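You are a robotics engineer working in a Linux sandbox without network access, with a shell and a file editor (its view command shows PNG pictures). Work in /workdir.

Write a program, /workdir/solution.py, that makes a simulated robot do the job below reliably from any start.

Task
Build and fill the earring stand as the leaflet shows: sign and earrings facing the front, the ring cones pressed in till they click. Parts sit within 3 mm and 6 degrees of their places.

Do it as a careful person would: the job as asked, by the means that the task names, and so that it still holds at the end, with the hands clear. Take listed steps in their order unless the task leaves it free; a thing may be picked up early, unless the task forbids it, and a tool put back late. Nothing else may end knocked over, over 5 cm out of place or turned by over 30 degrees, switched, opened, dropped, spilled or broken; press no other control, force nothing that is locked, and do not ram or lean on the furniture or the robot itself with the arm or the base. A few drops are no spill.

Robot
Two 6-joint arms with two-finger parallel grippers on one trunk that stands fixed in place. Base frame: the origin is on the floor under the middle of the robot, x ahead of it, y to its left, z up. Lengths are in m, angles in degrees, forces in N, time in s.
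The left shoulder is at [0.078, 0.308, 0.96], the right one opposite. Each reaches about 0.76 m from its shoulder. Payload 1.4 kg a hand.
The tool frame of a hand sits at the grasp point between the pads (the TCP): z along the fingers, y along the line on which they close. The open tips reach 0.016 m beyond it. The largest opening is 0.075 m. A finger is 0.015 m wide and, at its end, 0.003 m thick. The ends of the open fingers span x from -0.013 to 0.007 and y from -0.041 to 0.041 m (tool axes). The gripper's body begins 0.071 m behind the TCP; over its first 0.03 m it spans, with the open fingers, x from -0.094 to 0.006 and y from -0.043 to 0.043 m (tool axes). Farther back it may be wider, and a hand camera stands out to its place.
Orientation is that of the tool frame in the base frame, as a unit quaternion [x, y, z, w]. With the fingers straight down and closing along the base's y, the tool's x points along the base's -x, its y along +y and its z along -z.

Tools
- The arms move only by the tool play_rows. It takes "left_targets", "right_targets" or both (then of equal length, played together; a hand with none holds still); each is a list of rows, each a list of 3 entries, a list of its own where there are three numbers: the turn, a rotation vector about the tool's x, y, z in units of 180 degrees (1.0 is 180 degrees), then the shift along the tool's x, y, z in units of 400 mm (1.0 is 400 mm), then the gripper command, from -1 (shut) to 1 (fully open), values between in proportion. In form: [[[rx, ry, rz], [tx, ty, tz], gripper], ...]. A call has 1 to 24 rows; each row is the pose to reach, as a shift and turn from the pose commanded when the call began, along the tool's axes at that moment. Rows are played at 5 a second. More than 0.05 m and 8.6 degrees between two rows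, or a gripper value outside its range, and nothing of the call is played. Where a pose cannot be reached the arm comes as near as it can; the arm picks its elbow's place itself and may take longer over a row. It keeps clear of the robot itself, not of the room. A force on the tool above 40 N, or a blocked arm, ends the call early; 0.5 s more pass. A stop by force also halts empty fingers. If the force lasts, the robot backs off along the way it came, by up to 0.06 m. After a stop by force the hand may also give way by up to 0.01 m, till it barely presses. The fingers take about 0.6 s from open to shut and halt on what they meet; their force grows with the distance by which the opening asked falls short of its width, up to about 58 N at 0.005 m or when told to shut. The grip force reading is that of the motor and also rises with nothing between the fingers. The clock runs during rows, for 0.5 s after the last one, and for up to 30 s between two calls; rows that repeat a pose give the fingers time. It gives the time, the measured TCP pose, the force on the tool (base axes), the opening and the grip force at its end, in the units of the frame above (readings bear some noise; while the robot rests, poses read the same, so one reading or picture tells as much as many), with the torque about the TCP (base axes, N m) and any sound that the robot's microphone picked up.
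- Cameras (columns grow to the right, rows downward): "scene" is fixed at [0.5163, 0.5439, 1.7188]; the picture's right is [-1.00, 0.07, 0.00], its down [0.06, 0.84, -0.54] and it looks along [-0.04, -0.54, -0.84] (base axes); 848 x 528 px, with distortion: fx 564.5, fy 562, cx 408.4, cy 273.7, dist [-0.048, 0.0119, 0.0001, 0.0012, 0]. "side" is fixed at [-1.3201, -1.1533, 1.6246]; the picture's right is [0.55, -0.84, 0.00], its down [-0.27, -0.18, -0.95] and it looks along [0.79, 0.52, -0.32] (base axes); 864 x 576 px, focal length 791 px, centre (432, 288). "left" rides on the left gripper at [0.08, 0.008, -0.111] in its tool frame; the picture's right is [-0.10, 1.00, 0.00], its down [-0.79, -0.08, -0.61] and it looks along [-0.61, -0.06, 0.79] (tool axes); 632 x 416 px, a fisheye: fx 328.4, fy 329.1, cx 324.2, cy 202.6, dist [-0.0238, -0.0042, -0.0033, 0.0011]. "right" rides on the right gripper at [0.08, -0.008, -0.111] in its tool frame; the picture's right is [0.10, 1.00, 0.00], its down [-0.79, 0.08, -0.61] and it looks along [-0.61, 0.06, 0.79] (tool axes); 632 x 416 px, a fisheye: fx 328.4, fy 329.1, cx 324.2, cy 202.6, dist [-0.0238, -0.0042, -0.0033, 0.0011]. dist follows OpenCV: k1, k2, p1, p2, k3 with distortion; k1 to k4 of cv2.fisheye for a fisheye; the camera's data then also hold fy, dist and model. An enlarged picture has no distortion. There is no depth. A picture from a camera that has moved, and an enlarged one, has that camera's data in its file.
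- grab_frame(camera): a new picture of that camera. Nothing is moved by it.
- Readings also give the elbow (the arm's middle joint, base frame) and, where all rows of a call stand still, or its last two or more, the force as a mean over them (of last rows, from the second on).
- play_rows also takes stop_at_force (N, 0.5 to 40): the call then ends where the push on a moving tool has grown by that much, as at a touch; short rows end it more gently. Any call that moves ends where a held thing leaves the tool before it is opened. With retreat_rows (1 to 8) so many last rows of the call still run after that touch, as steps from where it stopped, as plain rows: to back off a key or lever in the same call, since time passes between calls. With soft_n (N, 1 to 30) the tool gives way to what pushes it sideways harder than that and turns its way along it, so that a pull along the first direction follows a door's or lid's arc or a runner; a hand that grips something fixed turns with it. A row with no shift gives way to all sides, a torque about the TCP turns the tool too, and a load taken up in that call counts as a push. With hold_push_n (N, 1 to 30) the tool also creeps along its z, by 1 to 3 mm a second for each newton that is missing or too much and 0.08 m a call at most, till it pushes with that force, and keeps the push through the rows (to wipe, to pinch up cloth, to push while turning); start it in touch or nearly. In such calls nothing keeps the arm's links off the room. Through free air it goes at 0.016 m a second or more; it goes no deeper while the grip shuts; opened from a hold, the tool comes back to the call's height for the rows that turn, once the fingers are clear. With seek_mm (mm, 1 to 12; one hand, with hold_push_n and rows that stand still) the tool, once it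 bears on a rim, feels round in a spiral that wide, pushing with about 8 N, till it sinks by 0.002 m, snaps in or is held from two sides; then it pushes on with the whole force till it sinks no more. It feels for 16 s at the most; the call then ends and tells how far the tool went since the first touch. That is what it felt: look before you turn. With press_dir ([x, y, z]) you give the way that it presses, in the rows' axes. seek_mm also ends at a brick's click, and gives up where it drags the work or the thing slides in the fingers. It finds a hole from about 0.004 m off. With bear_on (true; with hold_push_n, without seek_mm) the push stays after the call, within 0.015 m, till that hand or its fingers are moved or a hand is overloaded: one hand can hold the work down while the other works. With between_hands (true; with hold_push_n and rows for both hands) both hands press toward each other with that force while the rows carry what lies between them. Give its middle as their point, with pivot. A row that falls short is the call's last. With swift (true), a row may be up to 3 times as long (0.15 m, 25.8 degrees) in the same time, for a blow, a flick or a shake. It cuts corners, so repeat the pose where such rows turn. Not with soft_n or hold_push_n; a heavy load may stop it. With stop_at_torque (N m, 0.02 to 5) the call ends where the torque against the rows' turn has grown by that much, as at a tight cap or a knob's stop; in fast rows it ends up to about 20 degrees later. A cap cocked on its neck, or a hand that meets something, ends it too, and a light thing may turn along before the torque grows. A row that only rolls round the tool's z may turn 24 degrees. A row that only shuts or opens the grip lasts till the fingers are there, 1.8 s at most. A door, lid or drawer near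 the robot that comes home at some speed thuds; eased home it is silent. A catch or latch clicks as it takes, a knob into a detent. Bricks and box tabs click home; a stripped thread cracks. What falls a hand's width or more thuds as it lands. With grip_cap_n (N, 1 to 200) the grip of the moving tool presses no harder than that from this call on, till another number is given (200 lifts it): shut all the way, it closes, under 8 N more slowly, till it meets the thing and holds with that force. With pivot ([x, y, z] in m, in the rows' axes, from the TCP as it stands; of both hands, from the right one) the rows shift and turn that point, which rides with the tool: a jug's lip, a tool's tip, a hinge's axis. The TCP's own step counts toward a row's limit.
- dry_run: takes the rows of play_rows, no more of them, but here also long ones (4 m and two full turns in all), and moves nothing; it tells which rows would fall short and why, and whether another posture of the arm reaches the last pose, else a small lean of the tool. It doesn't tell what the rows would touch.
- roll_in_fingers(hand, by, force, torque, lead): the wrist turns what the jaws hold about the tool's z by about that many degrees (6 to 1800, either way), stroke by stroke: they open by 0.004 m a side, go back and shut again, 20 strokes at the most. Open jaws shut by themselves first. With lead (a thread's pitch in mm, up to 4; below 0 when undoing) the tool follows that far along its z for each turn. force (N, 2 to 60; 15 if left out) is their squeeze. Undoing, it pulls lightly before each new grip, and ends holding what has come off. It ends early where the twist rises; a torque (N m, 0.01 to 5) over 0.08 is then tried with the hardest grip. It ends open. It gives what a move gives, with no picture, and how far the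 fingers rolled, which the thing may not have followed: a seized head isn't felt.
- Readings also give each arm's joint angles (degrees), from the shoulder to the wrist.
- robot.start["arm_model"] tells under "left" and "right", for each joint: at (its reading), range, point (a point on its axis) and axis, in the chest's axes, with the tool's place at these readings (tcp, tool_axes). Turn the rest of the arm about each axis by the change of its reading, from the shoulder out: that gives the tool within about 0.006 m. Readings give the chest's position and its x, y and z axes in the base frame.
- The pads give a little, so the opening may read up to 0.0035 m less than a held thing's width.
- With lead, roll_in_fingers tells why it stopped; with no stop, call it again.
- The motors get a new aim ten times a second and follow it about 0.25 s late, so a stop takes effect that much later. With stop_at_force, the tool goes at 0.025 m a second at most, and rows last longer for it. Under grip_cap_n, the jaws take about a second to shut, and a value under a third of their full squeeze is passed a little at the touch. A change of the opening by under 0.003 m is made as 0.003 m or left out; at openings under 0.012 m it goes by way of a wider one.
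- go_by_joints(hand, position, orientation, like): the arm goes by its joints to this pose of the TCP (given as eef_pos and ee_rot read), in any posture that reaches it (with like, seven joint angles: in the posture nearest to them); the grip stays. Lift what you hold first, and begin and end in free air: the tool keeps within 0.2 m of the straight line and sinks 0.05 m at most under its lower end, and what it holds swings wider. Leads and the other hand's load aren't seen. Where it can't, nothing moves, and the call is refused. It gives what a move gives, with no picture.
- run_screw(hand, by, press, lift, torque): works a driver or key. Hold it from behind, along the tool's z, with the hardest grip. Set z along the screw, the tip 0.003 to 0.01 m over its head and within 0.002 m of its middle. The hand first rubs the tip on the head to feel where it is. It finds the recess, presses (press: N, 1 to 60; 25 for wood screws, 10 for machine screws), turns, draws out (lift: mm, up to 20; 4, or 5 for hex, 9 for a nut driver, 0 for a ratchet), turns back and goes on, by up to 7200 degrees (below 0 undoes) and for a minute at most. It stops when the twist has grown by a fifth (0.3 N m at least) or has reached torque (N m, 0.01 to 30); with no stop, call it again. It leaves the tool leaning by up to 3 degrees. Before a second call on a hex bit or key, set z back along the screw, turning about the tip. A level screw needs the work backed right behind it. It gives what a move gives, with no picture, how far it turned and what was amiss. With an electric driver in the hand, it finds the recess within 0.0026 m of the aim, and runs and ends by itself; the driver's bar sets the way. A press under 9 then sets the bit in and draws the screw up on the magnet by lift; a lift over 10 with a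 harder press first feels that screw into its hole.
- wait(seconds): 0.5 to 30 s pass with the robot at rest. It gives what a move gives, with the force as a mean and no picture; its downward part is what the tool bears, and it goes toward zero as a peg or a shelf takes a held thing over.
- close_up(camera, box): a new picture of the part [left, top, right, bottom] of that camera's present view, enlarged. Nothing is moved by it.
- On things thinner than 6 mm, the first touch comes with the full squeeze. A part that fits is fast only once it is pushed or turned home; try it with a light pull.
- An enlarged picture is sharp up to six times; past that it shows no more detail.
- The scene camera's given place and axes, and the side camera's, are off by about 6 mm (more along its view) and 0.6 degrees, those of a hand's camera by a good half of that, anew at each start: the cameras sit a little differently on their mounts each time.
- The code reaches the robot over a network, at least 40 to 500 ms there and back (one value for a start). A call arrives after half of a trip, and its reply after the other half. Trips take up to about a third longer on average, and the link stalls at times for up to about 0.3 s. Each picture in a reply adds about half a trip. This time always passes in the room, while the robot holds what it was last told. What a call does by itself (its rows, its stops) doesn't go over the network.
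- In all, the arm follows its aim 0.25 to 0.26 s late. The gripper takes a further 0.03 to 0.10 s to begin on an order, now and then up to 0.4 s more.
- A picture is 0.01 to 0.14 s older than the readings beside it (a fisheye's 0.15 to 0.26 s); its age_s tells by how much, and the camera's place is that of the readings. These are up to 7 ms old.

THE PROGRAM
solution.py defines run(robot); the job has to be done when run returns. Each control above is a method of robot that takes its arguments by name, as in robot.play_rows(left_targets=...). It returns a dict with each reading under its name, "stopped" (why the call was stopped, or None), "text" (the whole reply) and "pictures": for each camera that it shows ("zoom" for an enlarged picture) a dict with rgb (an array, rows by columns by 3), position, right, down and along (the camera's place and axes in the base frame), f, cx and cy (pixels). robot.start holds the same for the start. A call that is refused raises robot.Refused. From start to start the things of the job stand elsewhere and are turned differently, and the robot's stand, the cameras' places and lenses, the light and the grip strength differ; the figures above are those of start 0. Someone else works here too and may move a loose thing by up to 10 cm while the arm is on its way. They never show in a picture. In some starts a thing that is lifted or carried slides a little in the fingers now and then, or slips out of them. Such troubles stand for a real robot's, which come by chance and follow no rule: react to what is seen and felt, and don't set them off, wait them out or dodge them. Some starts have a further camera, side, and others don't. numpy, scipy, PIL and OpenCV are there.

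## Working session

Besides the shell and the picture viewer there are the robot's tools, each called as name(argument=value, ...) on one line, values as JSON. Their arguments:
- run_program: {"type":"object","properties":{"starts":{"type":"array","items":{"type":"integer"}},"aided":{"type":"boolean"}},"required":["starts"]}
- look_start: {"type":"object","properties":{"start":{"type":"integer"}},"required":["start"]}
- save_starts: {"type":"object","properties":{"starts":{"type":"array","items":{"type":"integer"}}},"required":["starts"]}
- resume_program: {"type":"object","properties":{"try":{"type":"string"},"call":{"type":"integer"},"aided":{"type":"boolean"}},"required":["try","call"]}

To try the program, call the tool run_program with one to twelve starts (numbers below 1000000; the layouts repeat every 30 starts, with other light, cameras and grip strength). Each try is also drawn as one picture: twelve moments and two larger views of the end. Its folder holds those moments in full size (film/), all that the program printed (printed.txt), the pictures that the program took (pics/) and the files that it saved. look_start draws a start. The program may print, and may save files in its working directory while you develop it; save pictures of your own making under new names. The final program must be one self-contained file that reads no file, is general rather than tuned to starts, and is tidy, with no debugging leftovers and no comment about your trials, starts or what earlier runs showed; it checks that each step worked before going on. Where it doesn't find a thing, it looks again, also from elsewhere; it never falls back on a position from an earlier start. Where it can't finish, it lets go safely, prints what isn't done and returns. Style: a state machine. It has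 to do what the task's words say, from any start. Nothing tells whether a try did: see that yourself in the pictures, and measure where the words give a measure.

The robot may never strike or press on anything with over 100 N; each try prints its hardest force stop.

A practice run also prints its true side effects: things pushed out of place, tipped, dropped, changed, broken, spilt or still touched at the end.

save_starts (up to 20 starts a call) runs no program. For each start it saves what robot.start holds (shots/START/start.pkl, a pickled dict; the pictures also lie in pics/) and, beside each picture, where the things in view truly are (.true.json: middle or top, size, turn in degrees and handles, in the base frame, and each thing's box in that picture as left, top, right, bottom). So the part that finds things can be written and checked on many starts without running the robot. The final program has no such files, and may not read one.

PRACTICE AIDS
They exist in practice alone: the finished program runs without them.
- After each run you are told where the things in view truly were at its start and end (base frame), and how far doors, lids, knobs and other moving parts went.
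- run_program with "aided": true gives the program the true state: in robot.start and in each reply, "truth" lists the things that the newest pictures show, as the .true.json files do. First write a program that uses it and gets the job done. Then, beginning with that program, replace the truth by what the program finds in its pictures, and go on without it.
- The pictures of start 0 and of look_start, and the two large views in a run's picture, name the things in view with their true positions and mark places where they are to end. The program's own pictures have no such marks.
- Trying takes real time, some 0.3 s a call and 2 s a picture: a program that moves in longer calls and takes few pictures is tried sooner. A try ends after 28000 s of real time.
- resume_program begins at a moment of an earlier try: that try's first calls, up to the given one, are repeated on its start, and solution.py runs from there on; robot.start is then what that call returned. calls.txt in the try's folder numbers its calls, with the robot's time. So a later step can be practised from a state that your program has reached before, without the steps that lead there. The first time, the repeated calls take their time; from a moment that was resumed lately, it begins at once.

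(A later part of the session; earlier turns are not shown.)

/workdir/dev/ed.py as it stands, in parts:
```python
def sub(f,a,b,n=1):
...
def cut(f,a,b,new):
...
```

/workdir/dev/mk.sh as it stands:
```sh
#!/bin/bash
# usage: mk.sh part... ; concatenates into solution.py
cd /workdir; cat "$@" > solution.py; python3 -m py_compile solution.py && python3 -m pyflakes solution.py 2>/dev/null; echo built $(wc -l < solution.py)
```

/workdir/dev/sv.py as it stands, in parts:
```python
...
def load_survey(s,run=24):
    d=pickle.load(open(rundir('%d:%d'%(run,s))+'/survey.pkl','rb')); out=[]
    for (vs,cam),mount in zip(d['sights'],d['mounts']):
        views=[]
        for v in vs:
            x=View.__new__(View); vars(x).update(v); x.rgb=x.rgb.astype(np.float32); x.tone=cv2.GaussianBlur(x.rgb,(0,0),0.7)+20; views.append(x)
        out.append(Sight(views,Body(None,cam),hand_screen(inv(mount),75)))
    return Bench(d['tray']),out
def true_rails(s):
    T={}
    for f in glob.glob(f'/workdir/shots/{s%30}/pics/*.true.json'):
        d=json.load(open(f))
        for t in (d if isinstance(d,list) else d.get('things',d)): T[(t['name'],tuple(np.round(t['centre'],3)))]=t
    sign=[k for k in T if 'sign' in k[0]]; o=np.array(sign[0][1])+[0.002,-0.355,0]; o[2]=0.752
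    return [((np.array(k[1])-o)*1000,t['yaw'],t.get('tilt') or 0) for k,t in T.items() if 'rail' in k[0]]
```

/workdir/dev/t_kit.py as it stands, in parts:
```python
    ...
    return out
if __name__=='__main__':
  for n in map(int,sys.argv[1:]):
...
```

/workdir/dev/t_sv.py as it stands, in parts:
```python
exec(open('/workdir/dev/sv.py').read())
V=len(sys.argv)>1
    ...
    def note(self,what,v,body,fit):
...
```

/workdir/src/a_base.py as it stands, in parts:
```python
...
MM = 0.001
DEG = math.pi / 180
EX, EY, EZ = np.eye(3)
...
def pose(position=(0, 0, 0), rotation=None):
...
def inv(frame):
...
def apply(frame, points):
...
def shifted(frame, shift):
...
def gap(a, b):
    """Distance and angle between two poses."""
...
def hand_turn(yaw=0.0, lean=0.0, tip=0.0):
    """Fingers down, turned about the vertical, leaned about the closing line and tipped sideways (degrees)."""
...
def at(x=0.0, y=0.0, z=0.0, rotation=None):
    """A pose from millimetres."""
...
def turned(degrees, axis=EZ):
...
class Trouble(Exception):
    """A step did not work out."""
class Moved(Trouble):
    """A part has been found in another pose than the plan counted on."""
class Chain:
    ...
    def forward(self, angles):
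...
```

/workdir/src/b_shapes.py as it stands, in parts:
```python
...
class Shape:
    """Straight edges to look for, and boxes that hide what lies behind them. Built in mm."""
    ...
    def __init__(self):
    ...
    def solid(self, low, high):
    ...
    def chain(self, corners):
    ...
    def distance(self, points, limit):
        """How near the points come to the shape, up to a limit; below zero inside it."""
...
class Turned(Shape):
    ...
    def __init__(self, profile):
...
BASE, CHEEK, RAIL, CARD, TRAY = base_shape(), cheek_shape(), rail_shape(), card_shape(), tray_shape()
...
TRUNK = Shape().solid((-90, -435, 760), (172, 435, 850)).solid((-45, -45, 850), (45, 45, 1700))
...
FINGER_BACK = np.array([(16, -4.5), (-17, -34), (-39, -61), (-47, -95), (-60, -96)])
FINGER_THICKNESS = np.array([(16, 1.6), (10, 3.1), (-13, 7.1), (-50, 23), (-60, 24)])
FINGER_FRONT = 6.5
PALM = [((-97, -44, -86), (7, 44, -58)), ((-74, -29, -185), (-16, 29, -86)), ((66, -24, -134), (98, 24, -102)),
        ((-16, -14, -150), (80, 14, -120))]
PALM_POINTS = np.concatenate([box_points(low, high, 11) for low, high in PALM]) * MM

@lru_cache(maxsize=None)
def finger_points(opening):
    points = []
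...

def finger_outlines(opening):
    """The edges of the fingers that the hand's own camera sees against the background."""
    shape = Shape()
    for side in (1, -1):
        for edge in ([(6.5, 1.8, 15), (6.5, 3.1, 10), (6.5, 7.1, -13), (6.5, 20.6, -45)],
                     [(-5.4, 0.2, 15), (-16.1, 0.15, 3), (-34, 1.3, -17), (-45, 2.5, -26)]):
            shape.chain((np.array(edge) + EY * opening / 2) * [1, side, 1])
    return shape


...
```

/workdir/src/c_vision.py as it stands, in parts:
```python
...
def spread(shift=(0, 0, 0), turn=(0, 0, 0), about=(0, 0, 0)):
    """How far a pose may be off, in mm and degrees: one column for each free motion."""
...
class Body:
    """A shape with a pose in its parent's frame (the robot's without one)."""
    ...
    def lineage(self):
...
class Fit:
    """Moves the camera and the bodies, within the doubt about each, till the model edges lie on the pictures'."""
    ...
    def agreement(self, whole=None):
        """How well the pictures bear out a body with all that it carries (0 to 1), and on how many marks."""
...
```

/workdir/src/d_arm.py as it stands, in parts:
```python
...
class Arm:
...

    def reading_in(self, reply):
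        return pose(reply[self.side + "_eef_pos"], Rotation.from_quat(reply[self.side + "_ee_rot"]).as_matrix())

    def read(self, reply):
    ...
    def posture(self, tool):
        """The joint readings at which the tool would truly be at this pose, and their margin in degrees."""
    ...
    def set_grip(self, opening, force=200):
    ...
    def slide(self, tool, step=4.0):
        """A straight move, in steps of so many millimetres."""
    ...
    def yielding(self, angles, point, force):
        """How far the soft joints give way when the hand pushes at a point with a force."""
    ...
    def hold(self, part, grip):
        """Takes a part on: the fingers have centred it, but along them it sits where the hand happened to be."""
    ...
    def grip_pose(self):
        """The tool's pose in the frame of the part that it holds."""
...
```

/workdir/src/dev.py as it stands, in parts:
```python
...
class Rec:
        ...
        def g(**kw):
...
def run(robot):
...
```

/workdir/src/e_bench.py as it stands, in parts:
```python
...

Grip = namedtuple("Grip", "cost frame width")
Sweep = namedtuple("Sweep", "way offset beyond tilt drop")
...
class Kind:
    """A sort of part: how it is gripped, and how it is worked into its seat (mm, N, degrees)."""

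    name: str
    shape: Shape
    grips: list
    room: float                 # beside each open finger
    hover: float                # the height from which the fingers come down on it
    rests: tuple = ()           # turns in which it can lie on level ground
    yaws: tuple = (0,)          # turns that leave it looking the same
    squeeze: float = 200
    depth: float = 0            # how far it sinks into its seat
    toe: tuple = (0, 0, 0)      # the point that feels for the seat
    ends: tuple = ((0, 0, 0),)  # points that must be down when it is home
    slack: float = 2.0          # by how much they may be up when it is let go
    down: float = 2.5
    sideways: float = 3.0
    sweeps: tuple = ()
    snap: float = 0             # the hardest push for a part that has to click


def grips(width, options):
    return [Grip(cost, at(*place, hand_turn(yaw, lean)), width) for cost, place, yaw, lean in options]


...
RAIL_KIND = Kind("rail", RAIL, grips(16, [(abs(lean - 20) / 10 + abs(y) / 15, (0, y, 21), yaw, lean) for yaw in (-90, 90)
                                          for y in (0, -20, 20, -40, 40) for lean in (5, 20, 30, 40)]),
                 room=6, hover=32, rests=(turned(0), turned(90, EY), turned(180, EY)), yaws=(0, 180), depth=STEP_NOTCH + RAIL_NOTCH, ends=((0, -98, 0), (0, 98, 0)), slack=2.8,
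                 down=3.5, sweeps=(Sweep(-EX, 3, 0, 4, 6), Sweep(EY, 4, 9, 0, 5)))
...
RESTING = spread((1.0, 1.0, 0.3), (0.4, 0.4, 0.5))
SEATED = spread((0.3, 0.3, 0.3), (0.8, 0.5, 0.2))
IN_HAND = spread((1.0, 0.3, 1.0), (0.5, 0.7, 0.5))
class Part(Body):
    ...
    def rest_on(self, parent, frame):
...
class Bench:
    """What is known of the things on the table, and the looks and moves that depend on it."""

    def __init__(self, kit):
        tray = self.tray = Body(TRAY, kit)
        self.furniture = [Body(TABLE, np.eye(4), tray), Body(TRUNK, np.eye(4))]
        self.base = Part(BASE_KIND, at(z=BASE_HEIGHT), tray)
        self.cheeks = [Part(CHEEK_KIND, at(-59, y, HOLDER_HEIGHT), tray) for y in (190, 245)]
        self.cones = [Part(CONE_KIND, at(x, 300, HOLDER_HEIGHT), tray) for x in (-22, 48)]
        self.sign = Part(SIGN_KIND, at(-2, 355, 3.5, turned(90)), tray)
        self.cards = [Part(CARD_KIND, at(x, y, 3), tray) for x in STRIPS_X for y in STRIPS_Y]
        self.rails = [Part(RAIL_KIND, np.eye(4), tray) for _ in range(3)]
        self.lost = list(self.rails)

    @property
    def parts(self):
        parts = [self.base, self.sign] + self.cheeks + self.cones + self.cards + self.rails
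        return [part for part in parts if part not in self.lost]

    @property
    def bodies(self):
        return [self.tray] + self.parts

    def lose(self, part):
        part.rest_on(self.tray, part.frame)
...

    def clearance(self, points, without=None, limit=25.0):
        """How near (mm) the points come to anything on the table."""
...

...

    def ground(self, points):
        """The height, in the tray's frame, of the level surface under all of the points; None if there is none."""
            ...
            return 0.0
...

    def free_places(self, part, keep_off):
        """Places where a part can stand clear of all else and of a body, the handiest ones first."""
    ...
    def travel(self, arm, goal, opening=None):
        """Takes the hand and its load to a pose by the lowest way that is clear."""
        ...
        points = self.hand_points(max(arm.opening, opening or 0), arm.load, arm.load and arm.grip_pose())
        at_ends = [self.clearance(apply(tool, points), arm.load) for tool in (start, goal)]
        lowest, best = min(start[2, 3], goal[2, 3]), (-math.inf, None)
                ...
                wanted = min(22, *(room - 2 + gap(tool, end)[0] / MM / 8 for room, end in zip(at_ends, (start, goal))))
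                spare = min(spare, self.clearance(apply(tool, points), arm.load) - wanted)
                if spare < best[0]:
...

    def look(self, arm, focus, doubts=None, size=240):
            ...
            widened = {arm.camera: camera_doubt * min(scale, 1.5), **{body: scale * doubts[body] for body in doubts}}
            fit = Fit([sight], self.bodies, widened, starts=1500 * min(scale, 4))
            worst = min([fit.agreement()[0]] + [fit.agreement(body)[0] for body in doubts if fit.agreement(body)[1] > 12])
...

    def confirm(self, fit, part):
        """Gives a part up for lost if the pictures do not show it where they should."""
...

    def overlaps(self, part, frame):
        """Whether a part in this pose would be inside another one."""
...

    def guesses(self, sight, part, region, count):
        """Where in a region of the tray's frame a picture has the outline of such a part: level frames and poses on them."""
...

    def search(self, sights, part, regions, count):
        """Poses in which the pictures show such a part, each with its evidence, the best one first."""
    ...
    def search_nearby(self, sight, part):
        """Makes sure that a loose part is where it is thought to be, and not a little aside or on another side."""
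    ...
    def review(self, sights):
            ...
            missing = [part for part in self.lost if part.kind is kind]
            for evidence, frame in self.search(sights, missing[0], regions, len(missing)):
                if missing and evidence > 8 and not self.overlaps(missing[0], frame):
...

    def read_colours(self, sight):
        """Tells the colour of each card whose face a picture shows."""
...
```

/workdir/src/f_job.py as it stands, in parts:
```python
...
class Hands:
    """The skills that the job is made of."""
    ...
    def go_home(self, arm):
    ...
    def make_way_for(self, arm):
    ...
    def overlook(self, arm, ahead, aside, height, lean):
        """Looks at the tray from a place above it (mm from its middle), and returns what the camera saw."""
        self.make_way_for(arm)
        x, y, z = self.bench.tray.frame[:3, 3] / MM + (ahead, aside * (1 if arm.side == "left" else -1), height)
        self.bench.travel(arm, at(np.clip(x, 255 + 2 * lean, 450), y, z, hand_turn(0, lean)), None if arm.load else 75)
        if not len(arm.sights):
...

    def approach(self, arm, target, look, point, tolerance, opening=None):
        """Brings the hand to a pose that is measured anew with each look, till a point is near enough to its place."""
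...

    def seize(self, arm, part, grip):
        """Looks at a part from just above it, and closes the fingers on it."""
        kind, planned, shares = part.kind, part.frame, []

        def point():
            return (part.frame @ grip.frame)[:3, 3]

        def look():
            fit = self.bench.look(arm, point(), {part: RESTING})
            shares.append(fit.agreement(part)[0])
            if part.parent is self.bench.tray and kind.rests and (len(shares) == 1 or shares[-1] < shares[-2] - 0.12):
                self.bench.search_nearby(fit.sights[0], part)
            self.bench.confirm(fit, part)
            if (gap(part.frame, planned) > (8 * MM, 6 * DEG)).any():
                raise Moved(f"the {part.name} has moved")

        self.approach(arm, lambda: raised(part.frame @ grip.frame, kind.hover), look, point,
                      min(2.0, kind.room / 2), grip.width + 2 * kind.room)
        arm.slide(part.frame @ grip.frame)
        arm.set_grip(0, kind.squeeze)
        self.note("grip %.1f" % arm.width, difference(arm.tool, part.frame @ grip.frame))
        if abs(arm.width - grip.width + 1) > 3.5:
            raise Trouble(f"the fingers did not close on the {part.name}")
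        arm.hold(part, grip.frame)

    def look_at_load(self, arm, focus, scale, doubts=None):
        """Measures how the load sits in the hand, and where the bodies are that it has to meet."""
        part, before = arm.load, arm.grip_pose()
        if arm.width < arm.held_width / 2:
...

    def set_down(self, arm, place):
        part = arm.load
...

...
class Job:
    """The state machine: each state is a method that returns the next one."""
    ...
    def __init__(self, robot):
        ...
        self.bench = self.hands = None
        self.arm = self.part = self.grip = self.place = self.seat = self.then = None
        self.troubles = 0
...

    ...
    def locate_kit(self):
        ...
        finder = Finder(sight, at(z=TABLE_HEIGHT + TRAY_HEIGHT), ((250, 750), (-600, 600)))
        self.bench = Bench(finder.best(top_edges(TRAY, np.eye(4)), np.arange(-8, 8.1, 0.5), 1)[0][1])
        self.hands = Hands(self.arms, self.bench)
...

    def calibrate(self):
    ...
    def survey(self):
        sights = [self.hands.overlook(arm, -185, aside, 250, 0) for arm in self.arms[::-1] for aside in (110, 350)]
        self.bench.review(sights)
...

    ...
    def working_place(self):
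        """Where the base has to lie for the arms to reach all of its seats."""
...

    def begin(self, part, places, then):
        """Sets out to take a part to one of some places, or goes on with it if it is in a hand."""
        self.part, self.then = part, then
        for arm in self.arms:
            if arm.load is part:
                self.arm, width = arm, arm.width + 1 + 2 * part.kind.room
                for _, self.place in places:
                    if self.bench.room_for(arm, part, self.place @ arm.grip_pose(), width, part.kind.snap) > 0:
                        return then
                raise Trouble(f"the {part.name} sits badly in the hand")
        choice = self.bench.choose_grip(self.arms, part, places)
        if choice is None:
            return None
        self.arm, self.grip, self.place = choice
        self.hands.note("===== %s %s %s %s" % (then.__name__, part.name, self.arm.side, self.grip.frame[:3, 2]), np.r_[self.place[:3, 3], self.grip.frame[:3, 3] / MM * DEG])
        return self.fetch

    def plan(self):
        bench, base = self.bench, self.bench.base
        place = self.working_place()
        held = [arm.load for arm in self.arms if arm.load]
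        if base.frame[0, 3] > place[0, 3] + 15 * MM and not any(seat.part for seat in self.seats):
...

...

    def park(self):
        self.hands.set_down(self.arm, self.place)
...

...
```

```bash
cd /workdir; cp -r src old/src_024; python3 - <<'EOF'
exec(open('/workdir/dev/ed.py').read())
# --- shapes: the hand as an obstacle
cut('b_shapes.py','@lru_cache(maxsize=None)\ndef finger_points','def finger_outlines','''def finger_section(z):
    """Where a finger's back lies, and how thick the finger is, at a place along it."""
    return [np.interp(-z, -table[:, 0], table[:, 1]) for table in (FINGER_BACK, FINGER_THICKNESS)]


@lru_cache(maxsize=None)
def finger_points(opening):
    points = []
    for z in np.r_[np.linspace(16, -16, 9), np.linspace(-23, -58, 6)]:
        back, thickness = finger_section(z)
        for x in np.linspace(FINGER_FRONT, back, min(10, 2 + int((FINGER_FRONT - back) / 5))):
            points += [(x, opening / 2, z), (x, opening / 2 + thickness, z)]
    return np.concatenate([points, np.array(points) * [1, -1, 1]]) * MM


@lru_cache(maxsize=None)
def hand_shape(opening):
    shape = Shape()
    for low, high in PALM:
        shape.solid(low, high)
    for z in range(4, -57, -12):
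        back, thickness = finger_section(z)
        for y in (opening / 2, -opening / 2 - thickness):
            shape.solid((back, y, z), (FINGER_FRONT, y + thickness, z + 12))
    return shape


''')
sub('d_arm.py','''    def reading_in(self, reply):''','''    @property
    def body(self):
        return Body(hand_shape(round(self.width)), inv(self.mount), self.camera)

    def reading_in(self, reply):''')

# --- grips
sub('e_bench.py','Grip = namedtuple("Grip", "cost frame width")','Grip = namedtuple("Grip", "cost frame width up")')
sub('e_bench.py','''    rests: tuple = ()           # turns in which it can lie on level ground
''','''    rests: tuple = ()           # turns in which it can lie on level ground
    side_grips: tuple = ()      # for taking it up from its side
''')
sub('e_bench.py','''def grips(width, options):
    return [Grip(cost, at(*place, hand_turn(yaw, lean)), width) for cost, place, yaw, lean in options]
''','''def grips(width, options, rest=np.eye(3)):
    """Grips from above on a part that is turned as it rests; each option is a cost, a place, a yaw and a lean."""
    return [Grip(cost, pose(rotation=rest.T) @ at(*place, hand_turn(yaw, lean)), width, rest[2])
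            for cost, place, yaw, lean in options]
''')
sub('e_bench.py','''                 room=6, hover=32, rests=(turned(0), turned(90, EY), turned(180, EY)), yaws=(0, 180), depth''','''                 side_grips=grips(22, [(abs(lean - 10) / 10 + abs(y - 70) / 15, (11, side * y, 12), yaw, lean)
                                       for side in (-1, 1) for y in (55, 70, 82) for yaw in (-90, 90) for lean in (10, 25)],
                                  turned(90, EY)),
                 room=6, hover=32, rests=(turned(0), turned(90, EY), turned(180, EY)), yaws=(0, 180), depth''')
sub('e_bench.py','''SEATED = spread''','''ASKEW = spread((1.5, 1.5, 1.5), (0.7, 2.0, 0.7))
SEATED = spread''')
sub('e_bench.py','''    def __init__(self, kit):
        tray = self.tray = Body(TRAY, kit)
''','''    def __init__(self, kit, arms):
        self.arms = arms
        tray = self.tray = Body(TRAY, kit)
''')
cut('e_bench.py','    def clearance(self, points','    def ground(self, points)','''    def other_hands(self, arm):
        """The other hand as an obstacle while it holds something; an empty one makes way."""
        return [other.body for other in self.arms if other is not arm and other.load]

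    def clearance(self, points, without=None, limit=25.0, arm=None):
        """How near (mm) the points come to anything on the table, or to anything in an arm's way."""
        bodies = self.bodies + self.furniture + (self.other_hands(arm) if arm else [])
        return min(body.shape.distance(apply(inv(body.frame), points), limit * MM)
                   for body in bodies if body is not without) / MM

    @staticmethod
    def hand_points(opening, load=None, grip=None):
        points = [PALM_POINTS, finger_points(round(opening))]
        return np.concatenate(points + ([] if load is None else [apply(inv(grip), load.shape.points)]))

    def room_for(self, arm, part, tool, opening, force=0.0, up=EZ):
        """By how many mm or degrees the open hand is clear of things and of its joints' ends, at a pose and over it."""
        angles, margin = arm.posture(tool)
        room = min(margin, arm.posture(shifted(tool, max(part.kind.hover, part.kind.depth + 20) * MM * up))[1]) - 3
        points = self.hand_points(opening)
        if room > 0:
            pressing = arm.chain.forward(angles + arm.yielding(angles, tool[:3, 3], -force * EZ))
            room = min(room, TRUNK.distance(apply(pressing, points), 25 * MM) / MM - 3)
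        for height in (0, 15, 30, 45):
            if room > 0:
                free = self.clearance(apply(shifted(tool, height * MM * up), points), part, arm=arm)
                room = min(room, free + 2 * (height == 0))
        return room

    def choose_grip(self, arms, part, places, choices=None):
        """The arm, grip and place (out of some, each with a cost) that serve best for moving a part; None if none."""
        def stretch(arm, frame):
            return max(0.0, (1 if arm.side == "right" else -1) * frame[1, 3] - 0.05) * 20

        options = [(grip.cost + cost + abs(yaw) % 180 / 90 + stretch(arm, part.frame) + stretch(arm, place),
                    arm, yaw, grip, place) for yaw in part.kind.yaws for grip in choices or part.kind.grips
                   if part.frame[2, :3] @ turned(yaw) @ grip.up > 0.6 for cost, place in places for arm in arms]
        best, rooms = (math.inf, None), {}

        def room(arm, frame, grip, force):
            key = arm, frame.round(6).tobytes(), id(grip)
            if key not in rooms:
                opening = grip.width + 2 * part.kind.room
                rooms[key] = self.room_for(arm, part, frame @ grip.frame, opening, force, frame[:3, :3] @ grip.up)
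            return rooms[key]

        for cost, arm, yaw, grip, place in sorted(options, key=lambda option: option[0]):
            if cost >= best[0]:
                break
            least = 25.0
            for frame, force in ((part.frame @ at(rotation=turned(yaw)), 0), (place, part.kind.snap)):
                least = min(least, room(arm, frame, grip, force)) if least > 1 else least
            if least > 1:
                least = min(least, part.shape.distance(apply(grip.frame, PALM_POINTS), 25 * MM) / MM)
            if least > 1:
                best = min(best, (cost + max(0, 20 / least - 3), (arm, yaw, grip, place)), key=lambda pair: pair[0])
        if best[1] is None:
            return None
        arm, yaw, grip, place = best[1]
        part.local = part.local @ at(rotation=turned(yaw))
        return arm, grip, place

    def meeting_places(self, part):
        """Poses in the air, each with a cost, in which one hand can hold a part out to the other."""
        middle = pose(-np.mean(part.shape.bounds, 0))
        return [(abs(tilt) / 45 + abs(y) / 100 + abs(x - 380) / 50, at(x, y, 950, turned(yaw) @ turned(tilt, EY)) @ middle)
                for x in (340, 380, 420) for y in (-70, 0, 70) for yaw in range(0, 360, 45) for tilt in (-40, -20, 0, 20, 40)]

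    def choose_meeting(self, giver, taker, places):
        """The giver's pose in which the taker can grip the load for one of some places; None if there is none."""
        part, grip, camera = giver.load, giver.grip_pose(), giver.camera.local
        tools = [(cost, place @ pose(rotation=turned(yaw)) @ grip)
                 for cost, place in self.meeting_places(part) for yaw in part.kind.yaws[:1]]
        tools = [(cost + 60 / margin, tool) for cost, tool in tools for margin in [giver.posture(tool)[1]] if margin > 8]
        try:
            for _, tool in sorted(tools, key=lambda pair: pair[0])[:25]:
                giver.camera.local = tool @ giver.mount
                points = apply(tool, self.hand_points(giver.width, part, grip))
                if self.clearance(points, part) > 24 and self.choose_grip([taker], part, places):
                    return tool
        finally:
            giver.camera.local = camera
        return None

''')
sub('e_bench.py','at_ends = [self.clearance(apply(tool, points), arm.load) for tool in (start, goal)]','at_ends = [self.clearance(apply(tool, points), arm.load, arm=arm) for tool in (start, goal)]')
sub('e_bench.py','self.clearance(apply(tool, points), arm.load) - wanted','self.clearance(apply(tool, points), arm.load, arm=arm) - wanted')
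sub('e_bench.py','fit = Fit([sight], self.bodies, widened, starts','fit = Fit([sight], self.bodies, widened, self.other_hands(arm), starts')
cut('e_bench.py','    def overlaps(self, part, frame):','    def guesses','''    def apart(self, kind, frame):
        """From 0 to 1: how well a pose keeps off the parts of a kind, whose edges it might borrow in a picture."""
        middles = apply(frame, np.mean(kind.shape.boxes, 1))
        distances = [part.shape.distance(apply(inv(part.frame), middles), 25 * MM) for part in self.parts if part.kind is kind]
        return max(0.0, min(distances, default=25 * MM)) / (25 * MM)

''')
cut('e_bench.py','            for evidence, frame in self.search(sights, missing[0]','    def read_colours','''            found = self.search(sights, missing[0], regions, len(missing))
            for part in missing if found else ():
                evidence, frame = max(((value * self.apart(kind, frame), frame) for value, frame in found), key=lambda pair: pair[0])
                if evidence > 15:
                    part.rest_on(self.tray, frame)
                    self.lost.remove(part)
                    self.note("found", evidence, part, None)

    def check_side(self, sight, part):
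        """Makes sure that a rail that was taken up from its side is held out with its slots on top."""
        before, middle = part.local, pose(np.mean(part.shape.bounds, 0))
        evidence = []
        for local in (before @ middle @ at(rotation=turned(180, EY)) @ inv(middle), before):
            part.local = local
            evidence.append((Fit([sight], [part], {part: RESTING}, starts=400).evidence(), local))
        part.local = max(evidence, key=lambda pair: pair[0])[1]
        self.note("side", evidence[0][0] - evidence[1][0], part, None)
        if part.local is not before:
            raise Moved(f"the {part.name} is held the other way up")

''')

# --- hands
sub('f_job.py','at(np.clip(x, 255 + 2 * lean, 450)','at(np.clip(x, 255 + max(2 * lean, 0), 450)')
sub('f_job.py','''        self.make_way_for(arm)
        height = next(''','''        if not self.bench.other_hands(arm):
            self.make_way_for(arm)
        height = next(''')
cut('f_job.py','    def seize(self, arm, part, grip):','        arm.slide(part.frame @ grip.frame)','''    def seize(self, arm, part, grip):
        """Looks at a part from just above it, and closes the fingers on it."""
        kind, planned, shares = part.kind, part.frame, []
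        handed = self.bench.tray not in part.lineage()

        def point():
            return (part.frame @ grip.frame)[:3, 3]

        def look_at_handed():
            fit = self.bench.look(arm, point(), {part.parent: OFFERED / (1 + len(shares))})
            shares.append(fit.agreement(part)[0])
            if kind is RAIL_KIND and len(shares) == 1:
                self.bench.check_side(fit.sights[0], part)
            if shares[-1] < 0.3:
                raise Trouble(f"the {part.name} is not seen in the other hand")

        def look():
            fit = self.bench.look(arm, point(), {part: RESTING if part.frame[2, 2] > math.cos(3 * DEG) else ASKEW})
            shares.append(fit.agreement(part)[0])
            if part.parent is self.bench.tray and kind.rests and (len(shares) == 1 or shares[-1] < shares[-2] - 0.12):
                self.bench.search_nearby(fit.sights[0], part)
            self.bench.confirm(fit, part)
            if (gap(part.frame, planned) > (8 * MM, 6 * DEG)).any():
                raise Moved(f"the {part.name} has moved")

        self.approach(arm, lambda: part.frame @ at(*grip.up * kind.hover) @ grip.frame, look_at_handed if handed else look,
                      point, min(2.0, kind.room / 2), grip.width + 2 * kind.room)
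''')
sub('e_bench.py','SEATED = spread','OFFERED = spread((4, 4, 4), (1.2, 1.2, 1.2))\nSEATED = spread')
sub('f_job.py','''    def set_down(self, arm, place):''','''    def pass_over(self, giver, taker, grip):
        """The taker grips the part that the giver holds out, and the giver draws back from it."""
        part = giver.load
        self.seize(taker, part, grip)
        giver.load = None
        giver.set_grip(giver.width + 1 + 2 * part.kind.room)
        giver.slide(giver.tool @ at(z=-45), 6)
        self.go_home(giver)
        self.look_at_load(taker, part.frame[:3, 3], 1.0)

    def set_down(self, arm, place):''')
sub('f_job.py','''np.arange(-8, 8.1, 0.5), 1)[0][1])''','''np.arange(-8, 8.1, 0.5), 1)[0][1], self.arms)''')
sub('f_job.py','self.hands.overlook(arm, -185, aside, 250, 0) for arm','self.hands.overlook(arm, -180, aside, 250, -8) for arm')
cut('f_job.py','    def begin(self, part, places, then):','    def plan(self):','''    def begin(self, part, places, then):
        """Sets out to take a part to one of some places, or goes on with it if it is in a hand."""
        self.part, self.places, self.then = part, places, then
        for arm in self.arms:
            if arm.load is part:
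                self.arm, grip, width = arm, arm.grip_pose(), arm.width + 1 + 2 * part.kind.room
                for _, self.place in places if abs(grip[2, 1]) < 0.3 and grip[2, 2] < -0.3 else ():
                    if self.bench.room_for(arm, part, self.place @ grip, width, part.kind.snap) > 0:
                        return then
                return self.hand_over
        choice = self.bench.choose_grip(self.arms, part, places)
        if choice is None and part.kind.side_grips:
            choice = self.bench.choose_grip(self.arms, part, self.bench.meeting_places(part), part.kind.side_grips)
            self.then = self.plan
        if choice is None:
            return None
        self.arm, self.grip, self.place = choice
        self.hands.note("===== %s %s %s %s" % (self.then.__name__, part.name, self.arm.side, self.grip.frame[:3, 2]), np.r_[self.place[:3, 3], self.grip.frame[:3, 3] / MM * DEG])
        return self.fetch

''')
sub('f_job.py','''    def park(self):''','''    def hand_over(self):
        giver, taker = self.arm, self.arms[1 - self.arms.index(self.arm)]
        self.hands.make_way_for(giver)
        meeting = self.bench.choose_meeting(giver, taker, self.places)
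        if meeting is None:
            raise Trouble(f"the {self.part.name} sits badly in the hand")
        self.bench.travel(giver, meeting)
        choice = self.bench.choose_grip([taker], self.part, self.places)
        if choice is None:
            raise Trouble(f"the {taker.side} hand cannot take the {self.part.name} over")
        self.hands.note("===== take %s" % choice[1].frame[:3, 2], np.r_[meeting[:3, 3], choice[1].frame[:3, 3] / MM * DEG])
        self.hands.pass_over(giver, taker, choice[1])
        return self.plan

    def park(self):''')
sub('f_job.py','self.arm = self.part = self.grip = self.place = self.seat = self.then = None','self.arm = self.part = self.grip = self.place = self.places = self.seat = self.then = None')
sub('e_bench.py','''        tools = [(cost, place @ pose(rotation=turned(yaw)) @ grip)
                 for cost, place in self.meeting_places(part) for yaw in part.kind.yaws[:1]]
''','''        tools = [(cost, place @ grip) for cost, place in self.meeting_places(part)]
''')
EOF
sed -i "s/return Bench(d\['tray'\]),out/return Bench(d['tray'],[]),out/" dev/sv.py
cat > dev/t_ho.py <<'EOF'
exec(open('/workdir/dev/sv.py').read())
Hands.note=lambda *a:None; Bench.note=lambda *a:None
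def setup(s):
    class R: start=pickle.load(open(f'/workdir/shots/{s%30}/start.pkl','rb'))
    job=Job(R); T=true_rails(s)
    sg=[t for f in glob.glob(f'/workdir/shots/{s%30}/pics/*.true.json') for t in (lambda d:d if isinstance(d,list) else d.get('things',d))(json.load(open(f))) if 'sign' in t['name']][0]
    b=job.bench=Bench(pose([sg['centre'][0]+.002,sg['centre'][1]-.355,.752]),job.arms); job.hands=Hands(job.arms,b)
    return job,b,T
def put(b,rail,c,yaw,roll):
    rail.rest_on(b.tray,b.tray.frame@at(*c,turned(yaw+90)@turned(roll,EY))@pose(-np.mean(RAIL.bounds,0)))
    if rail in b.lost: b.lost.remove(rail)
def fake_hold(arm,part,grip):
    arm.angles=arm.posture(part.frame@grip.frame)[0]; arm.camera.local=part.frame@grip.frame@arm.mount; arm.width=grip.width-1; arm.hold(part,grip.frame)
def show(t): return '%s z%s'%((t[:3,3]/MM).round(),t[:3,2].round(2))
if __name__=='__main__':
  for s in (10,18,21,29):
    for roll in (90,-90):
        job,b,T=setup(s); b.base.rest_on(b.tray,job.working_place())
        for seat,ch in zip(job.seats,b.cheeks): ch.rest_on(b.base,b.base.frame@seat.local)
        c,yaw,_=[t for t in T if t[2]>45][0]; rail=b.rails[0]; put(b,rail,c,yaw,roll)
        places=[(0,b.base.frame@job.seats[4].local)]; t0=time.time()
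        st=job.begin(rail,places,job.fit_in)
        if not st: print(s,roll,'no grip'); continue
        A=job.arm; B=job.arms[1-job.arms.index(A)]; t1=time.time()
        print(s,roll,A.side,'grip',(job.grip.frame[:3,3]/MM).round(),'pick',show(rail.frame@job.grip.frame),'margin %.0f'%A.posture(rail.frame@job.grip.frame)[1],'%.1fs'%(t1-t0))
        fake_hold(A,rail,job.grip); m=b.choose_meeting(A,B,places)
        if m is None: print('    no meeting'); continue
        A.camera.local=m@A.mount; _,g,_=b.choose_grip([B],rail,places); tb=rail.frame@g.frame
        print('    A',show(m),(A.posture(m)[0]/DEG).round(),'B',show(tb),(B.posture(tb)[0]/DEG).round(),(g.frame[:3,3]/MM).round(),'clear %.0f'%b.clearance(apply(tb,b.hand_points(28)),rail,60,B),'%.1fs'%(time.time()-t1))
EOF
python3 dev/t_ho.py; python3 dev/t_sv.py 40 | grep found
```

```text
10 90 left grip [-12. -70.  11.] pick [294. 282. 760.] z[ 0.   -0.17 -0.98] margin 26 1.2s
    A [323. -42. 954.] z[ 0.53 -0.78 -0.34] [ 60.   3. 148. -41.  94. -85.] B [382.  -2. 959.] z[ 0.01  0.47 -0.88] [35. 31. 72. 60. 68. -3.] [ 0.  0. 21.] clear 40 1.3s
10 -90 left grip [-12. -70.  11.] pick [294. 422. 760.] z[-0.    0.17 -0.98] margin 24 1.2s
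    A [323. -42. 954.] z[ 0.53 -0.78 -0.34] [ 60.   3. 148. -41.  94. -85.] B [382.  -2. 959.] z[ 0.01  0.47 -0.88] [35. 31. 72. 60. 68. -3.] [ 0.  0. 21.] clear 40 1.3s
18 90 right grip [-12.  70.  11.] pick [ 413. -473.  760.] z[ 0.17 -0.03 -0.98] margin 16 3.0s
    A [323.  42. 954.] z[ 0.78  0.53 -0.34] [ 54.   2. 149. -40. 108.  93.] B [382.   2. 959.] z[ 0.01 -0.47 -0.88] [35. 31. 72. 60. 68. -3.] [ 0.  0. 21.] clear 17 1.9s
18 -90 right grip [-12. -70.  11.] pick [ 413. -473.  760.] z[ 0.17 -0.03 -0.98] margin 16 2.9s
    A [369. -70. 954.] z[ 0.93  0.17 -0.34] [ 59.   4. 144. -30. 135. -66.] B [383.  40. 959.] z[-0.26 -0.64 -0.72] [ 26.  33.  71.  72.  46. -55.] [ 0. 40. 21.] clear 42 2.3s
21 90 right grip [-12. -70.  11.] pick [ 335. -432.  760.] z[ 0.17  0.02 -0.98] margin 22 1.8s
    A [369. -70. 954.] z[ 0.93  0.17 -0.34] [ 59.   4. 144. -30. 135. -66.] B [383.  20. 959.] z[-0.26 -0.64 -0.72] [ 29.  34.  69.  70.  46. -51.] [ 0. 20. 21.] clear 35 2.3s
21 -90 right grip [-12.  70.  11.] pick [ 335. -432.  760.] z[ 0.17  0.02 -0.98] margin 22 1.8s
    A [310. -11. 954.] z[ 0.17  0.93 -0.34] [ 26.   6. 141. -26.  41.  62.] B [380.   3. 959.] z[ 0.64 -0.26 -0.72] [ 45.   7. 111.  20. 105.  46.] [ 0.  0. 21.] clear 12 1.4s
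29 90 right grip [-12.  70.  11.] pick [ 363. -430.  760.] z[ 0.17  0.01 -0.98] margin 20 1.9s
    A [310. -11. 954.] z[ 0.17  0.93 -0.34] [ 26.   6. 141. -26.  41.  62.] B [380.   3. 959.] z[ 0.64 -0.26 -0.72] [ 45.   7. 111.  21. 105.  46.] [ 0.  0. 21.] clear 12 1.4s
29 -90 right grip [-12. -70.  11.] pick [ 363. -430.  760.] z[ 0.17  0.01 -0.98] margin 20 2.0s
    A [369. -70. 954.] z[ 0.93  0.17 -0.34] [ 59.   4. 144. -30. 135. -66.] B [383.  20. 959.] z[-0.26 -0.64 -0.72] [ 29.  34.  69.  70.  46. -51.] [ 0. 20. 21.] clear 35 2.3s
40 found 97 [-142. -265.    9.] err [ 0.  0. -2.] yaw 0 tilt 1/0 [-0. -0.  1.] 
40 found 78 [-175.  -34.   10.] err [-0.  0. -1.] yaw -0 tilt 1/0 [-0.  0.  1.] 
40 found 42 [-233.  258.   -0.] err [-0.  6.  4.] yaw -0 tilt 89/90 [ 1. -0.  0.] 
```

```bash
cd /workdir; cat > dev/e14.py <<'EOF'
def experiment(robot):
    job=Job(robot); job.locate_kit(); job.calibrate(); job.survey()
    b=job.bench; rail=min(b.rails,key=lambda r:r.frame[2,2]); done=[]
    lane=Body(Shape().solid((-110,-140,-30),(200,140,30)),b.base.frame)
    def plan():
        if done: return None
        return job.begin(rail,b.free_places(rail,lane),job.park)
    park=job.park
    def park2():
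        park(); done.append(1); return None
    job.plan=plan; job.park=park2; job.locate_kit=plan; job.PATIENCE=3; job.run()
EOF
dev/mk.sh $(cat dev/core) src/dev.py dev/e14.py
```

```text
built 1824
```

run_program(starts=[40,48,51,59,50,53], aided=true)

```text
start 40: the program ran to its end; ended at 39 s after 19 calls; force stops 0; side effects: none; picture: runs/025_start40/film.png
truly, at the start (base frame, m): stepped cheek middle [0.538, 0.29, 0.843], turned -90.0 degrees; stepped cheek middle [0.538, 0.345, 0.843], turned -90.0 degrees; slotted card rail middle [0.294, 0.352, 0.748], turned -90.0 degrees; slotted card rail middle [0.352, 0.066, 0.763], turned -90.0 degrees; slotted card rail middle [0.385, -0.165, 0.763], turned -90.0 degrees; earring sign middle [0.525, 0.455, 0.777], turned 0.0 degrees; red earring card middle [0.472, -0.239, 0.783], turned -90.0 degrees; blue earring card middle [0.472, -0.167, 0.783], turned -90.0 degrees; green earring card middle [0.472, -0.095, 0.783], turned -90.0 degrees; green earring card middle [0.527, -0.095, 0.783], turned -90.0 degrees; red earring card middle [0.527, -0.239, 0.783], turned -90.0 degrees; blue earring card middle [0.527, -0.167, 0.783], turned -90.0 degrees; blue earring card middle [0.582, -0.167, 0.783], turned -90.0 degrees; green earring card middle [0.582, -0.095, 0.783], turned -90.0 degrees; red earring card middle [0.582, -0.239, 0.783], turned -90.0 degrees; ring cone middle [0.505, 0.4, 0.787], turned -90.0 degrees
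truly, at the end (base frame, m): stepped cheek middle [0.538, 0.29, 0.843], turned -90.0 degrees; stepped cheek middle [0.538, 0.345, 0.843], turned -90.0 degrees; slotted card rail middle [0.294, 0.352, 0.748], turned -90.0 degrees; slotted card rail middle [0.352, 0.066, 0.763], turned -90.0 degrees; slotted card rail middle [0.385, -0.165, 0.763], turned -90.0 degrees; earring sign middle [0.525, 0.455, 0.777], turned 0.0 degrees; red earring card middle [0.472, -0.239, 0.783], turned -90.0 degrees; blue earring card middle [0.472, -0.167, 0.783], turned -90.0 degrees; green earring card middle [0.472, -0.095, 0.783], turned -90.0 degrees; green earring card middle [0.527, -0.095, 0.783], turned -90.0 degrees; red earring card middle [0.527, -0.239, 0.783], turned -90.0 degrees; blue earring card middle [0.527, -0.167, 0.783], turned -90.0 degrees; blue earring card middle [0.582, -0.167, 0.783], turned -90.0 degrees; green earring card middle [0.582, -0.095, 0.783], turned -90.0 degrees; red earring card middle [0.582, -0.239, 0.783], turned -90.0 degrees; ring cone middle [0.505, 0.4, 0.787], turned -90.0 degrees

start 48: the program ran to its end; ended at 105 s after 38 calls; force stops 0; side effects: none; picture: runs/025_start48/film.png
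truly, at the start (base frame, m): stepped cheek middle [0.488, 0.14, 0.843], turned -90.0 degrees; stepped cheek middle [0.488, 0.195, 0.843], turned -90.0 degrees; slotted card rail middle [0.32, 0.215, 0.763], turned -90.0 degrees; slotted card rail middle [0.302, -0.109, 0.763], turned 85.0 degrees; slotted card rail middle [0.482, -0.484, 0.748], turned -9.0 degrees; earring sign middle [0.475, 0.305, 0.777], turned 0.0 degrees; red earring card middle [0.422, -0.389, 0.783], turned -90.0 degrees; blue earring card middle [0.422, -0.317, 0.783], turned -90.0 degrees; green earring card middle [0.422, -0.245, 0.783], turned -90.0 degrees; green earring card middle [0.477, -0.245, 0.783], turned -90.0 degrees; red earring card middle [0.477, -0.389, 0.783], turned -90.0 degrees; blue earring card middle [0.477, -0.317, 0.783], turned -90.0 degrees; blue earring card middle [0.532, -0.317, 0.783], turned -90.0 degrees; green earring card middle [0.532, -0.245, 0.783], turned -90.0 degrees; red earring card middle [0.532, -0.389, 0.783], turned -90.0 degrees; ring cone middle [0.455, 0.25, 0.787], turned -90.0 degrees
truly, at the end (base frame, m): stepped cheek middle [0.488, 0.14, 0.843], turned -90.0 degrees; stepped cheek middle [0.488, 0.195, 0.843], turned -90.0 degrees; slotted card rail middle [0.32, 0.215, 0.763], turned -90.0 degrees; slotted card rail middle [0.302, -0.109, 0.763], turned 85.0 degrees; slotted card rail middle [0.482, -0.484, 0.748], turned -9.0 degrees; earring sign middle [0.475, 0.305, 0.777], turned 0.0 degrees; red earring card middle [0.422, -0.389, 0.783], turned -90.0 degrees; blue earring card middle [0.422, -0.317, 0.783], turned -90.0 degrees; green earring card middle [0.422, -0.245, 0.783], turned -90.0 degrees; green earring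 card middle [0.477, -0.245, 0.783], turned -90.0 degrees; red earring card middle [0.477, -0.389, 0.783], turned -90.0 degrees; blue earring card middle [0.477, -0.317, 0.783], turned -90.0 degrees; blue earring card middle [0.532, -0.317, 0.783], turned -90.0 degrees; green earring card middle [0.532, -0.245, 0.783], turned -90.0 degrees; red earring card middle [0.532, -0.389, 0.783], turned -90.0 degrees; ring cone middle [0.455, 0.25, 0.787], turned -90.0 degrees
the rail has moved
the rail is not where it was

start 51: the program ran to its end; ended at 162 s after 60 calls; force stops 0; side effects: none; picture: runs/025_start51/film.png
truly, at the start (base frame, m): stepped cheek middle [0.538, 0.19, 0.843], turned -90.0 degrees; stepped cheek middle [0.538, 0.245, 0.843], turned -90.0 degrees; slotted card rail middle [0.37, 0.265, 0.763], turned -90.0 degrees; slotted card rail middle [0.375, 0.0, 0.763], turned -90.0 degrees; slotted card rail middle [0.405, -0.426, 0.748], turned -175.0 degrees; earring sign middle [0.525, 0.355, 0.777], turned 0.0 degrees; red earring card middle [0.472, -0.339, 0.783], turned -90.0 degrees; blue earring card middle [0.472, -0.267, 0.783], turned -90.0 degrees; green earring card middle [0.472, -0.195, 0.783], turned -90.0 degrees; green earring card middle [0.527, -0.195, 0.783], turned -90.0 degrees; red earring card middle [0.527, -0.339, 0.783], turned -90.0 degrees; blue earring card middle [0.527, -0.267, 0.783], turned -90.0 degrees; blue earring card middle [0.582, -0.267, 0.783], turned -90.0 degrees; green earring card middle [0.582, -0.195, 0.783], turned -90.0 degrees; red earring card middle [0.582, -0.339, 0.783], turned -90.0 degrees; ring cone middle [0.505, 0.3, 0.787], turned -90.0 degrees
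truly, at the end (base frame, m): stepped cheek middle [0.538, 0.19, 0.843], turned -90.0 degrees; stepped cheek middle [0.538, 0.245, 0.843], turned -90.0 degrees; slotted card rail middle [0.37, 0.265, 0.763], turned -90.0 degrees; slotted card rail middle [0.375, 0.0, 0.763], turned -90.0 degrees; slotted card rail middle [0.355, -0.277, 0.763], turned -90.0 degrees; earring sign middle [0.525, 0.355, 0.777], turned 0.0 degrees; red earring card middle [0.472, -0.339, 0.783], turned -90.0 degrees; blue earring card middle [0.472, -0.267, 0.783], turned -90.0 degrees; green earring card middle [0.472, -0.195, 0.783], turned -90.0 degrees; green earring card middle [0.527, -0.195, 0.783], turned -90.0 degrees; red earring card middle [0.527, -0.339, 0.783], turned -90.0 degrees; blue earring card middle [0.527, -0.267, 0.783], turned -90.0 degrees; blue earring card middle [0.582, -0.267, 0.783], turned -90.0 degrees; green earring card middle [0.582, -0.195, 0.783], turned -90.0 degrees; red earring card middle [0.582, -0.339, 0.783], turned -90.0 degrees; ring cone middle [0.505, 0.3, 0.787], turned -90.0 degrees

start 59: the program ran to its end; ended at 116 s after 39 calls; force stops 0; side effects: none; picture: runs/025_start59/film.png
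truly, at the start (base frame, m): stepped cheek middle [0.538, 0.19, 0.843], turned -90.0 degrees; stepped cheek middle [0.538, 0.245, 0.843], turned -90.0 degrees; slotted card rail middle [0.37, 0.265, 0.763], turned -90.0 degrees; slotted card rail middle [0.375, 0.0, 0.763], turned -90.0 degrees; slotted card rail middle [0.433, -0.425, 0.748], turned 4.0 degrees; earring sign middle [0.525, 0.355, 0.777], turned 0.0 degrees; red earring card middle [0.472, -0.339, 0.783], turned -90.0 degrees; blue earring card middle [0.472, -0.267, 0.783], turned -90.0 degrees; green earring card middle [0.472, -0.195, 0.783], turned -90.0 degrees; green earring card middle [0.527, -0.195, 0.783], turned -90.0 degrees; red earring card middle [0.527, -0.339, 0.783], turned -90.0 degrees; blue earring card middle [0.527, -0.267, 0.783], turned -90.0 degrees; blue earring card middle [0.582, -0.267, 0.783], turned -90.0 degrees; green earring card middle [0.582, -0.195, 0.783], turned -90.0 degrees; red earring card middle [0.582, -0.339, 0.783], turned -90.0 degrees; ring cone middle [0.505, 0.3, 0.787], turned -90.0 degrees
truly, at the end (base frame, m): stepped cheek middle [0.538, 0.19, 0.843], turned -90.0 degrees; stepped cheek middle [0.538, 0.245, 0.843], turned -90.0 degrees; slotted card rail middle [0.37, 0.265, 0.763], turned -90.0 degrees; slotted card rail middle [0.375, 0.0, 0.763], turned -90.0 degrees; slotted card rail middle [0.438, -0.518, 0.748], turned -13.0 degrees; earring sign middle [0.525, 0.355, 0.777], turned 0.0 degrees; red earring card middle [0.472, -0.339, 0.783], turned -90.0 degrees; blue earring card middle [0.472, -0.267, 0.783], turned -90.0 degrees; green earring card middle [0.472, -0.195, 0.783], turned -90.0 degrees; green earring card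 middle [0.527, -0.195, 0.783], turned -90.0 degrees; red earring card middle [0.527, -0.339, 0.783], turned -90.0 degrees; blue earring card middle [0.527, -0.267, 0.783], turned -90.0 degrees; blue earring card middle [0.582, -0.267, 0.783], turned -90.0 degrees; green earring card middle [0.582, -0.195, 0.783], turned -90.0 degrees; red earring card middle [0.582, -0.339, 0.783], turned -90.0 degrees; ring cone middle [0.505, 0.3, 0.787], turned -90.0 degrees
the rail lies otherwise than it did
the rail is not where it was

start 50: the program ran to its end; ended at 122 s after 54 calls; force stops 0; side effects: none; picture: runs/025_start50/film.png
truly, at the start (base frame, m): stepped cheek middle [0.538, 0.09, 0.843], turned -90.0 degrees; stepped cheek middle [0.538, 0.145, 0.843], turned -90.0 degrees; slotted card rail middle [0.37, 0.165, 0.763], turned -90.0 degrees; slotted card rail middle [0.354, -0.15, 0.763], turned -118.0 degrees; slotted card rail middle [0.43, -0.502, 0.763], turned 98.0 degrees; earring sign middle [0.525, 0.255, 0.777], turned 0.0 degrees; red earring card middle [0.472, -0.439, 0.783], turned -90.0 degrees; blue earring card middle [0.472, -0.367, 0.783], turned -90.0 degrees; green earring card middle [0.472, -0.295, 0.783], turned -90.0 degrees; green earring card middle [0.527, -0.295, 0.783], turned -90.0 degrees; red earring card middle [0.527, -0.439, 0.783], turned -90.0 degrees; blue earring card middle [0.527, -0.367, 0.783], turned -90.0 degrees; blue earring card middle [0.582, -0.367, 0.783], turned -90.0 degrees; green earring card middle [0.582, -0.295, 0.783], turned -90.0 degrees; red earring card middle [0.582, -0.439, 0.783], turned -90.0 degrees; ring cone middle [0.505, 0.2, 0.787], turned -90.0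 degrees
truly, at the end (base frame, m): stepped cheek middle [0.538, 0.09, 0.843], turned -90.0 degrees; stepped cheek middle [0.538, 0.145, 0.843], turned -90.0 degrees; slotted card rail middle [0.37, 0.165, 0.763], turned -90.0 degrees; slotted card rail middle [0.354, -0.15, 0.763], turned -118.0 degrees; slotted card rail middle [0.381, -0.302, 0.763], turned 90.0 degrees; earring sign middle [0.525, 0.255, 0.777], turned 0.0 degrees; red earring card middle [0.472, -0.439, 0.783], turned -90.0 degrees; blue earring card middle [0.472, -0.367, 0.783], turned -90.0 degrees; green earring card middle [0.472, -0.295, 0.783], turned -90.0 degrees; green earring card middle [0.527, -0.295, 0.783], turned -90.0 degrees; red earring card middle [0.527, -0.439, 0.783], turned -90.0 degrees; blue earring card middle [0.527, -0.367, 0.783], turned -90.0 degrees; blue earring card middle [0.582, -0.367, 0.783], turned -90.0 degrees; green earring card middle [0.582, -0.295, 0.783], turned -90.0 degrees; red earring card middle [0.582, -0.439, 0.783], turned -90.0 degrees; ring cone middle [0.505, 0.2, 0.787], turned -90.0 degrees
the rail lies otherwise than it did

start 53: the program ran to its end; ended at 96 s after 45 calls; force stops 0; side effects: none; picture: runs/025_start53/film.png
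truly, at the start (base frame, m): stepped cheek middle [0.538, 0.19, 0.843], turned -90.0 degrees; stepped cheek middle [0.538, 0.245, 0.843], turned -90.0 degrees; slotted card rail middle [0.389, 0.182, 0.763], turned 79.0 degrees; slotted card rail middle [0.37, -0.117, 0.763], turned -107.0 degrees; slotted card rail middle [0.44, -0.414, 0.759], turned -170.0 degrees; earring sign middle [0.525, 0.355, 0.777], turned 0.0 degrees; red earring card middle [0.472, -0.339, 0.783], turned -90.0 degrees; blue earring card middle [0.472, -0.267, 0.783], turned -90.0 degrees; green earring card middle [0.472, -0.195, 0.783], turned -90.0 degrees; green earring card middle [0.527, -0.195, 0.783], turned -90.0 degrees; red earring card middle [0.527, -0.339, 0.783], turned -90.0 degrees; blue earring card middle [0.527, -0.267, 0.783], turned -90.0 degrees; blue earring card middle [0.582, -0.267, 0.783], turned -90.0 degrees; green earring card middle [0.582, -0.195, 0.783], turned -90.0 degrees; red earring card middle [0.582, -0.339, 0.783], turned -90.0 degrees; ring cone middle [0.505, 0.3, 0.787], turned -90.0 degrees
truly, at the end (base frame, m): stepped cheek middle [0.538, 0.19, 0.843], turned -90.0 degrees; stepped cheek middle [0.538, 0.245, 0.843], turned -90.0 degrees; slotted card rail middle [0.389, 0.182, 0.763], turned 79.0 degrees; slotted card rail middle [0.37, -0.117, 0.763], turned -107.0 degrees; slotted card rail middle [0.41, -0.276, 0.763], turned 90.0 degrees; earring sign middle [0.525, 0.355, 0.777], turned 0.0 degrees; red earring card middle [0.472, -0.339, 0.783], turned -90.0 degrees; blue earring card middle [0.472, -0.267, 0.783], turned -90.0 degrees; green earring card middle [0.472, -0.195, 0.783], turned -90.0 degrees; green earring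 card middle [0.527, -0.195, 0.783], turned -90.0 degrees; red earring card middle [0.527, -0.339, 0.783], turned -90.0 degrees; blue earring card middle [0.527, -0.267, 0.783], turned -90.0 degrees; blue earring card middle [0.582, -0.267, 0.783], turned -90.0 degrees; green earring card middle [0.582, -0.195, 0.783], turned -90.0 degrees; red earring card middle [0.582, -0.339, 0.783], turned -90.0 degrees; ring cone middle [0.505, 0.3, 0.787], turned -90.0 degrees
```

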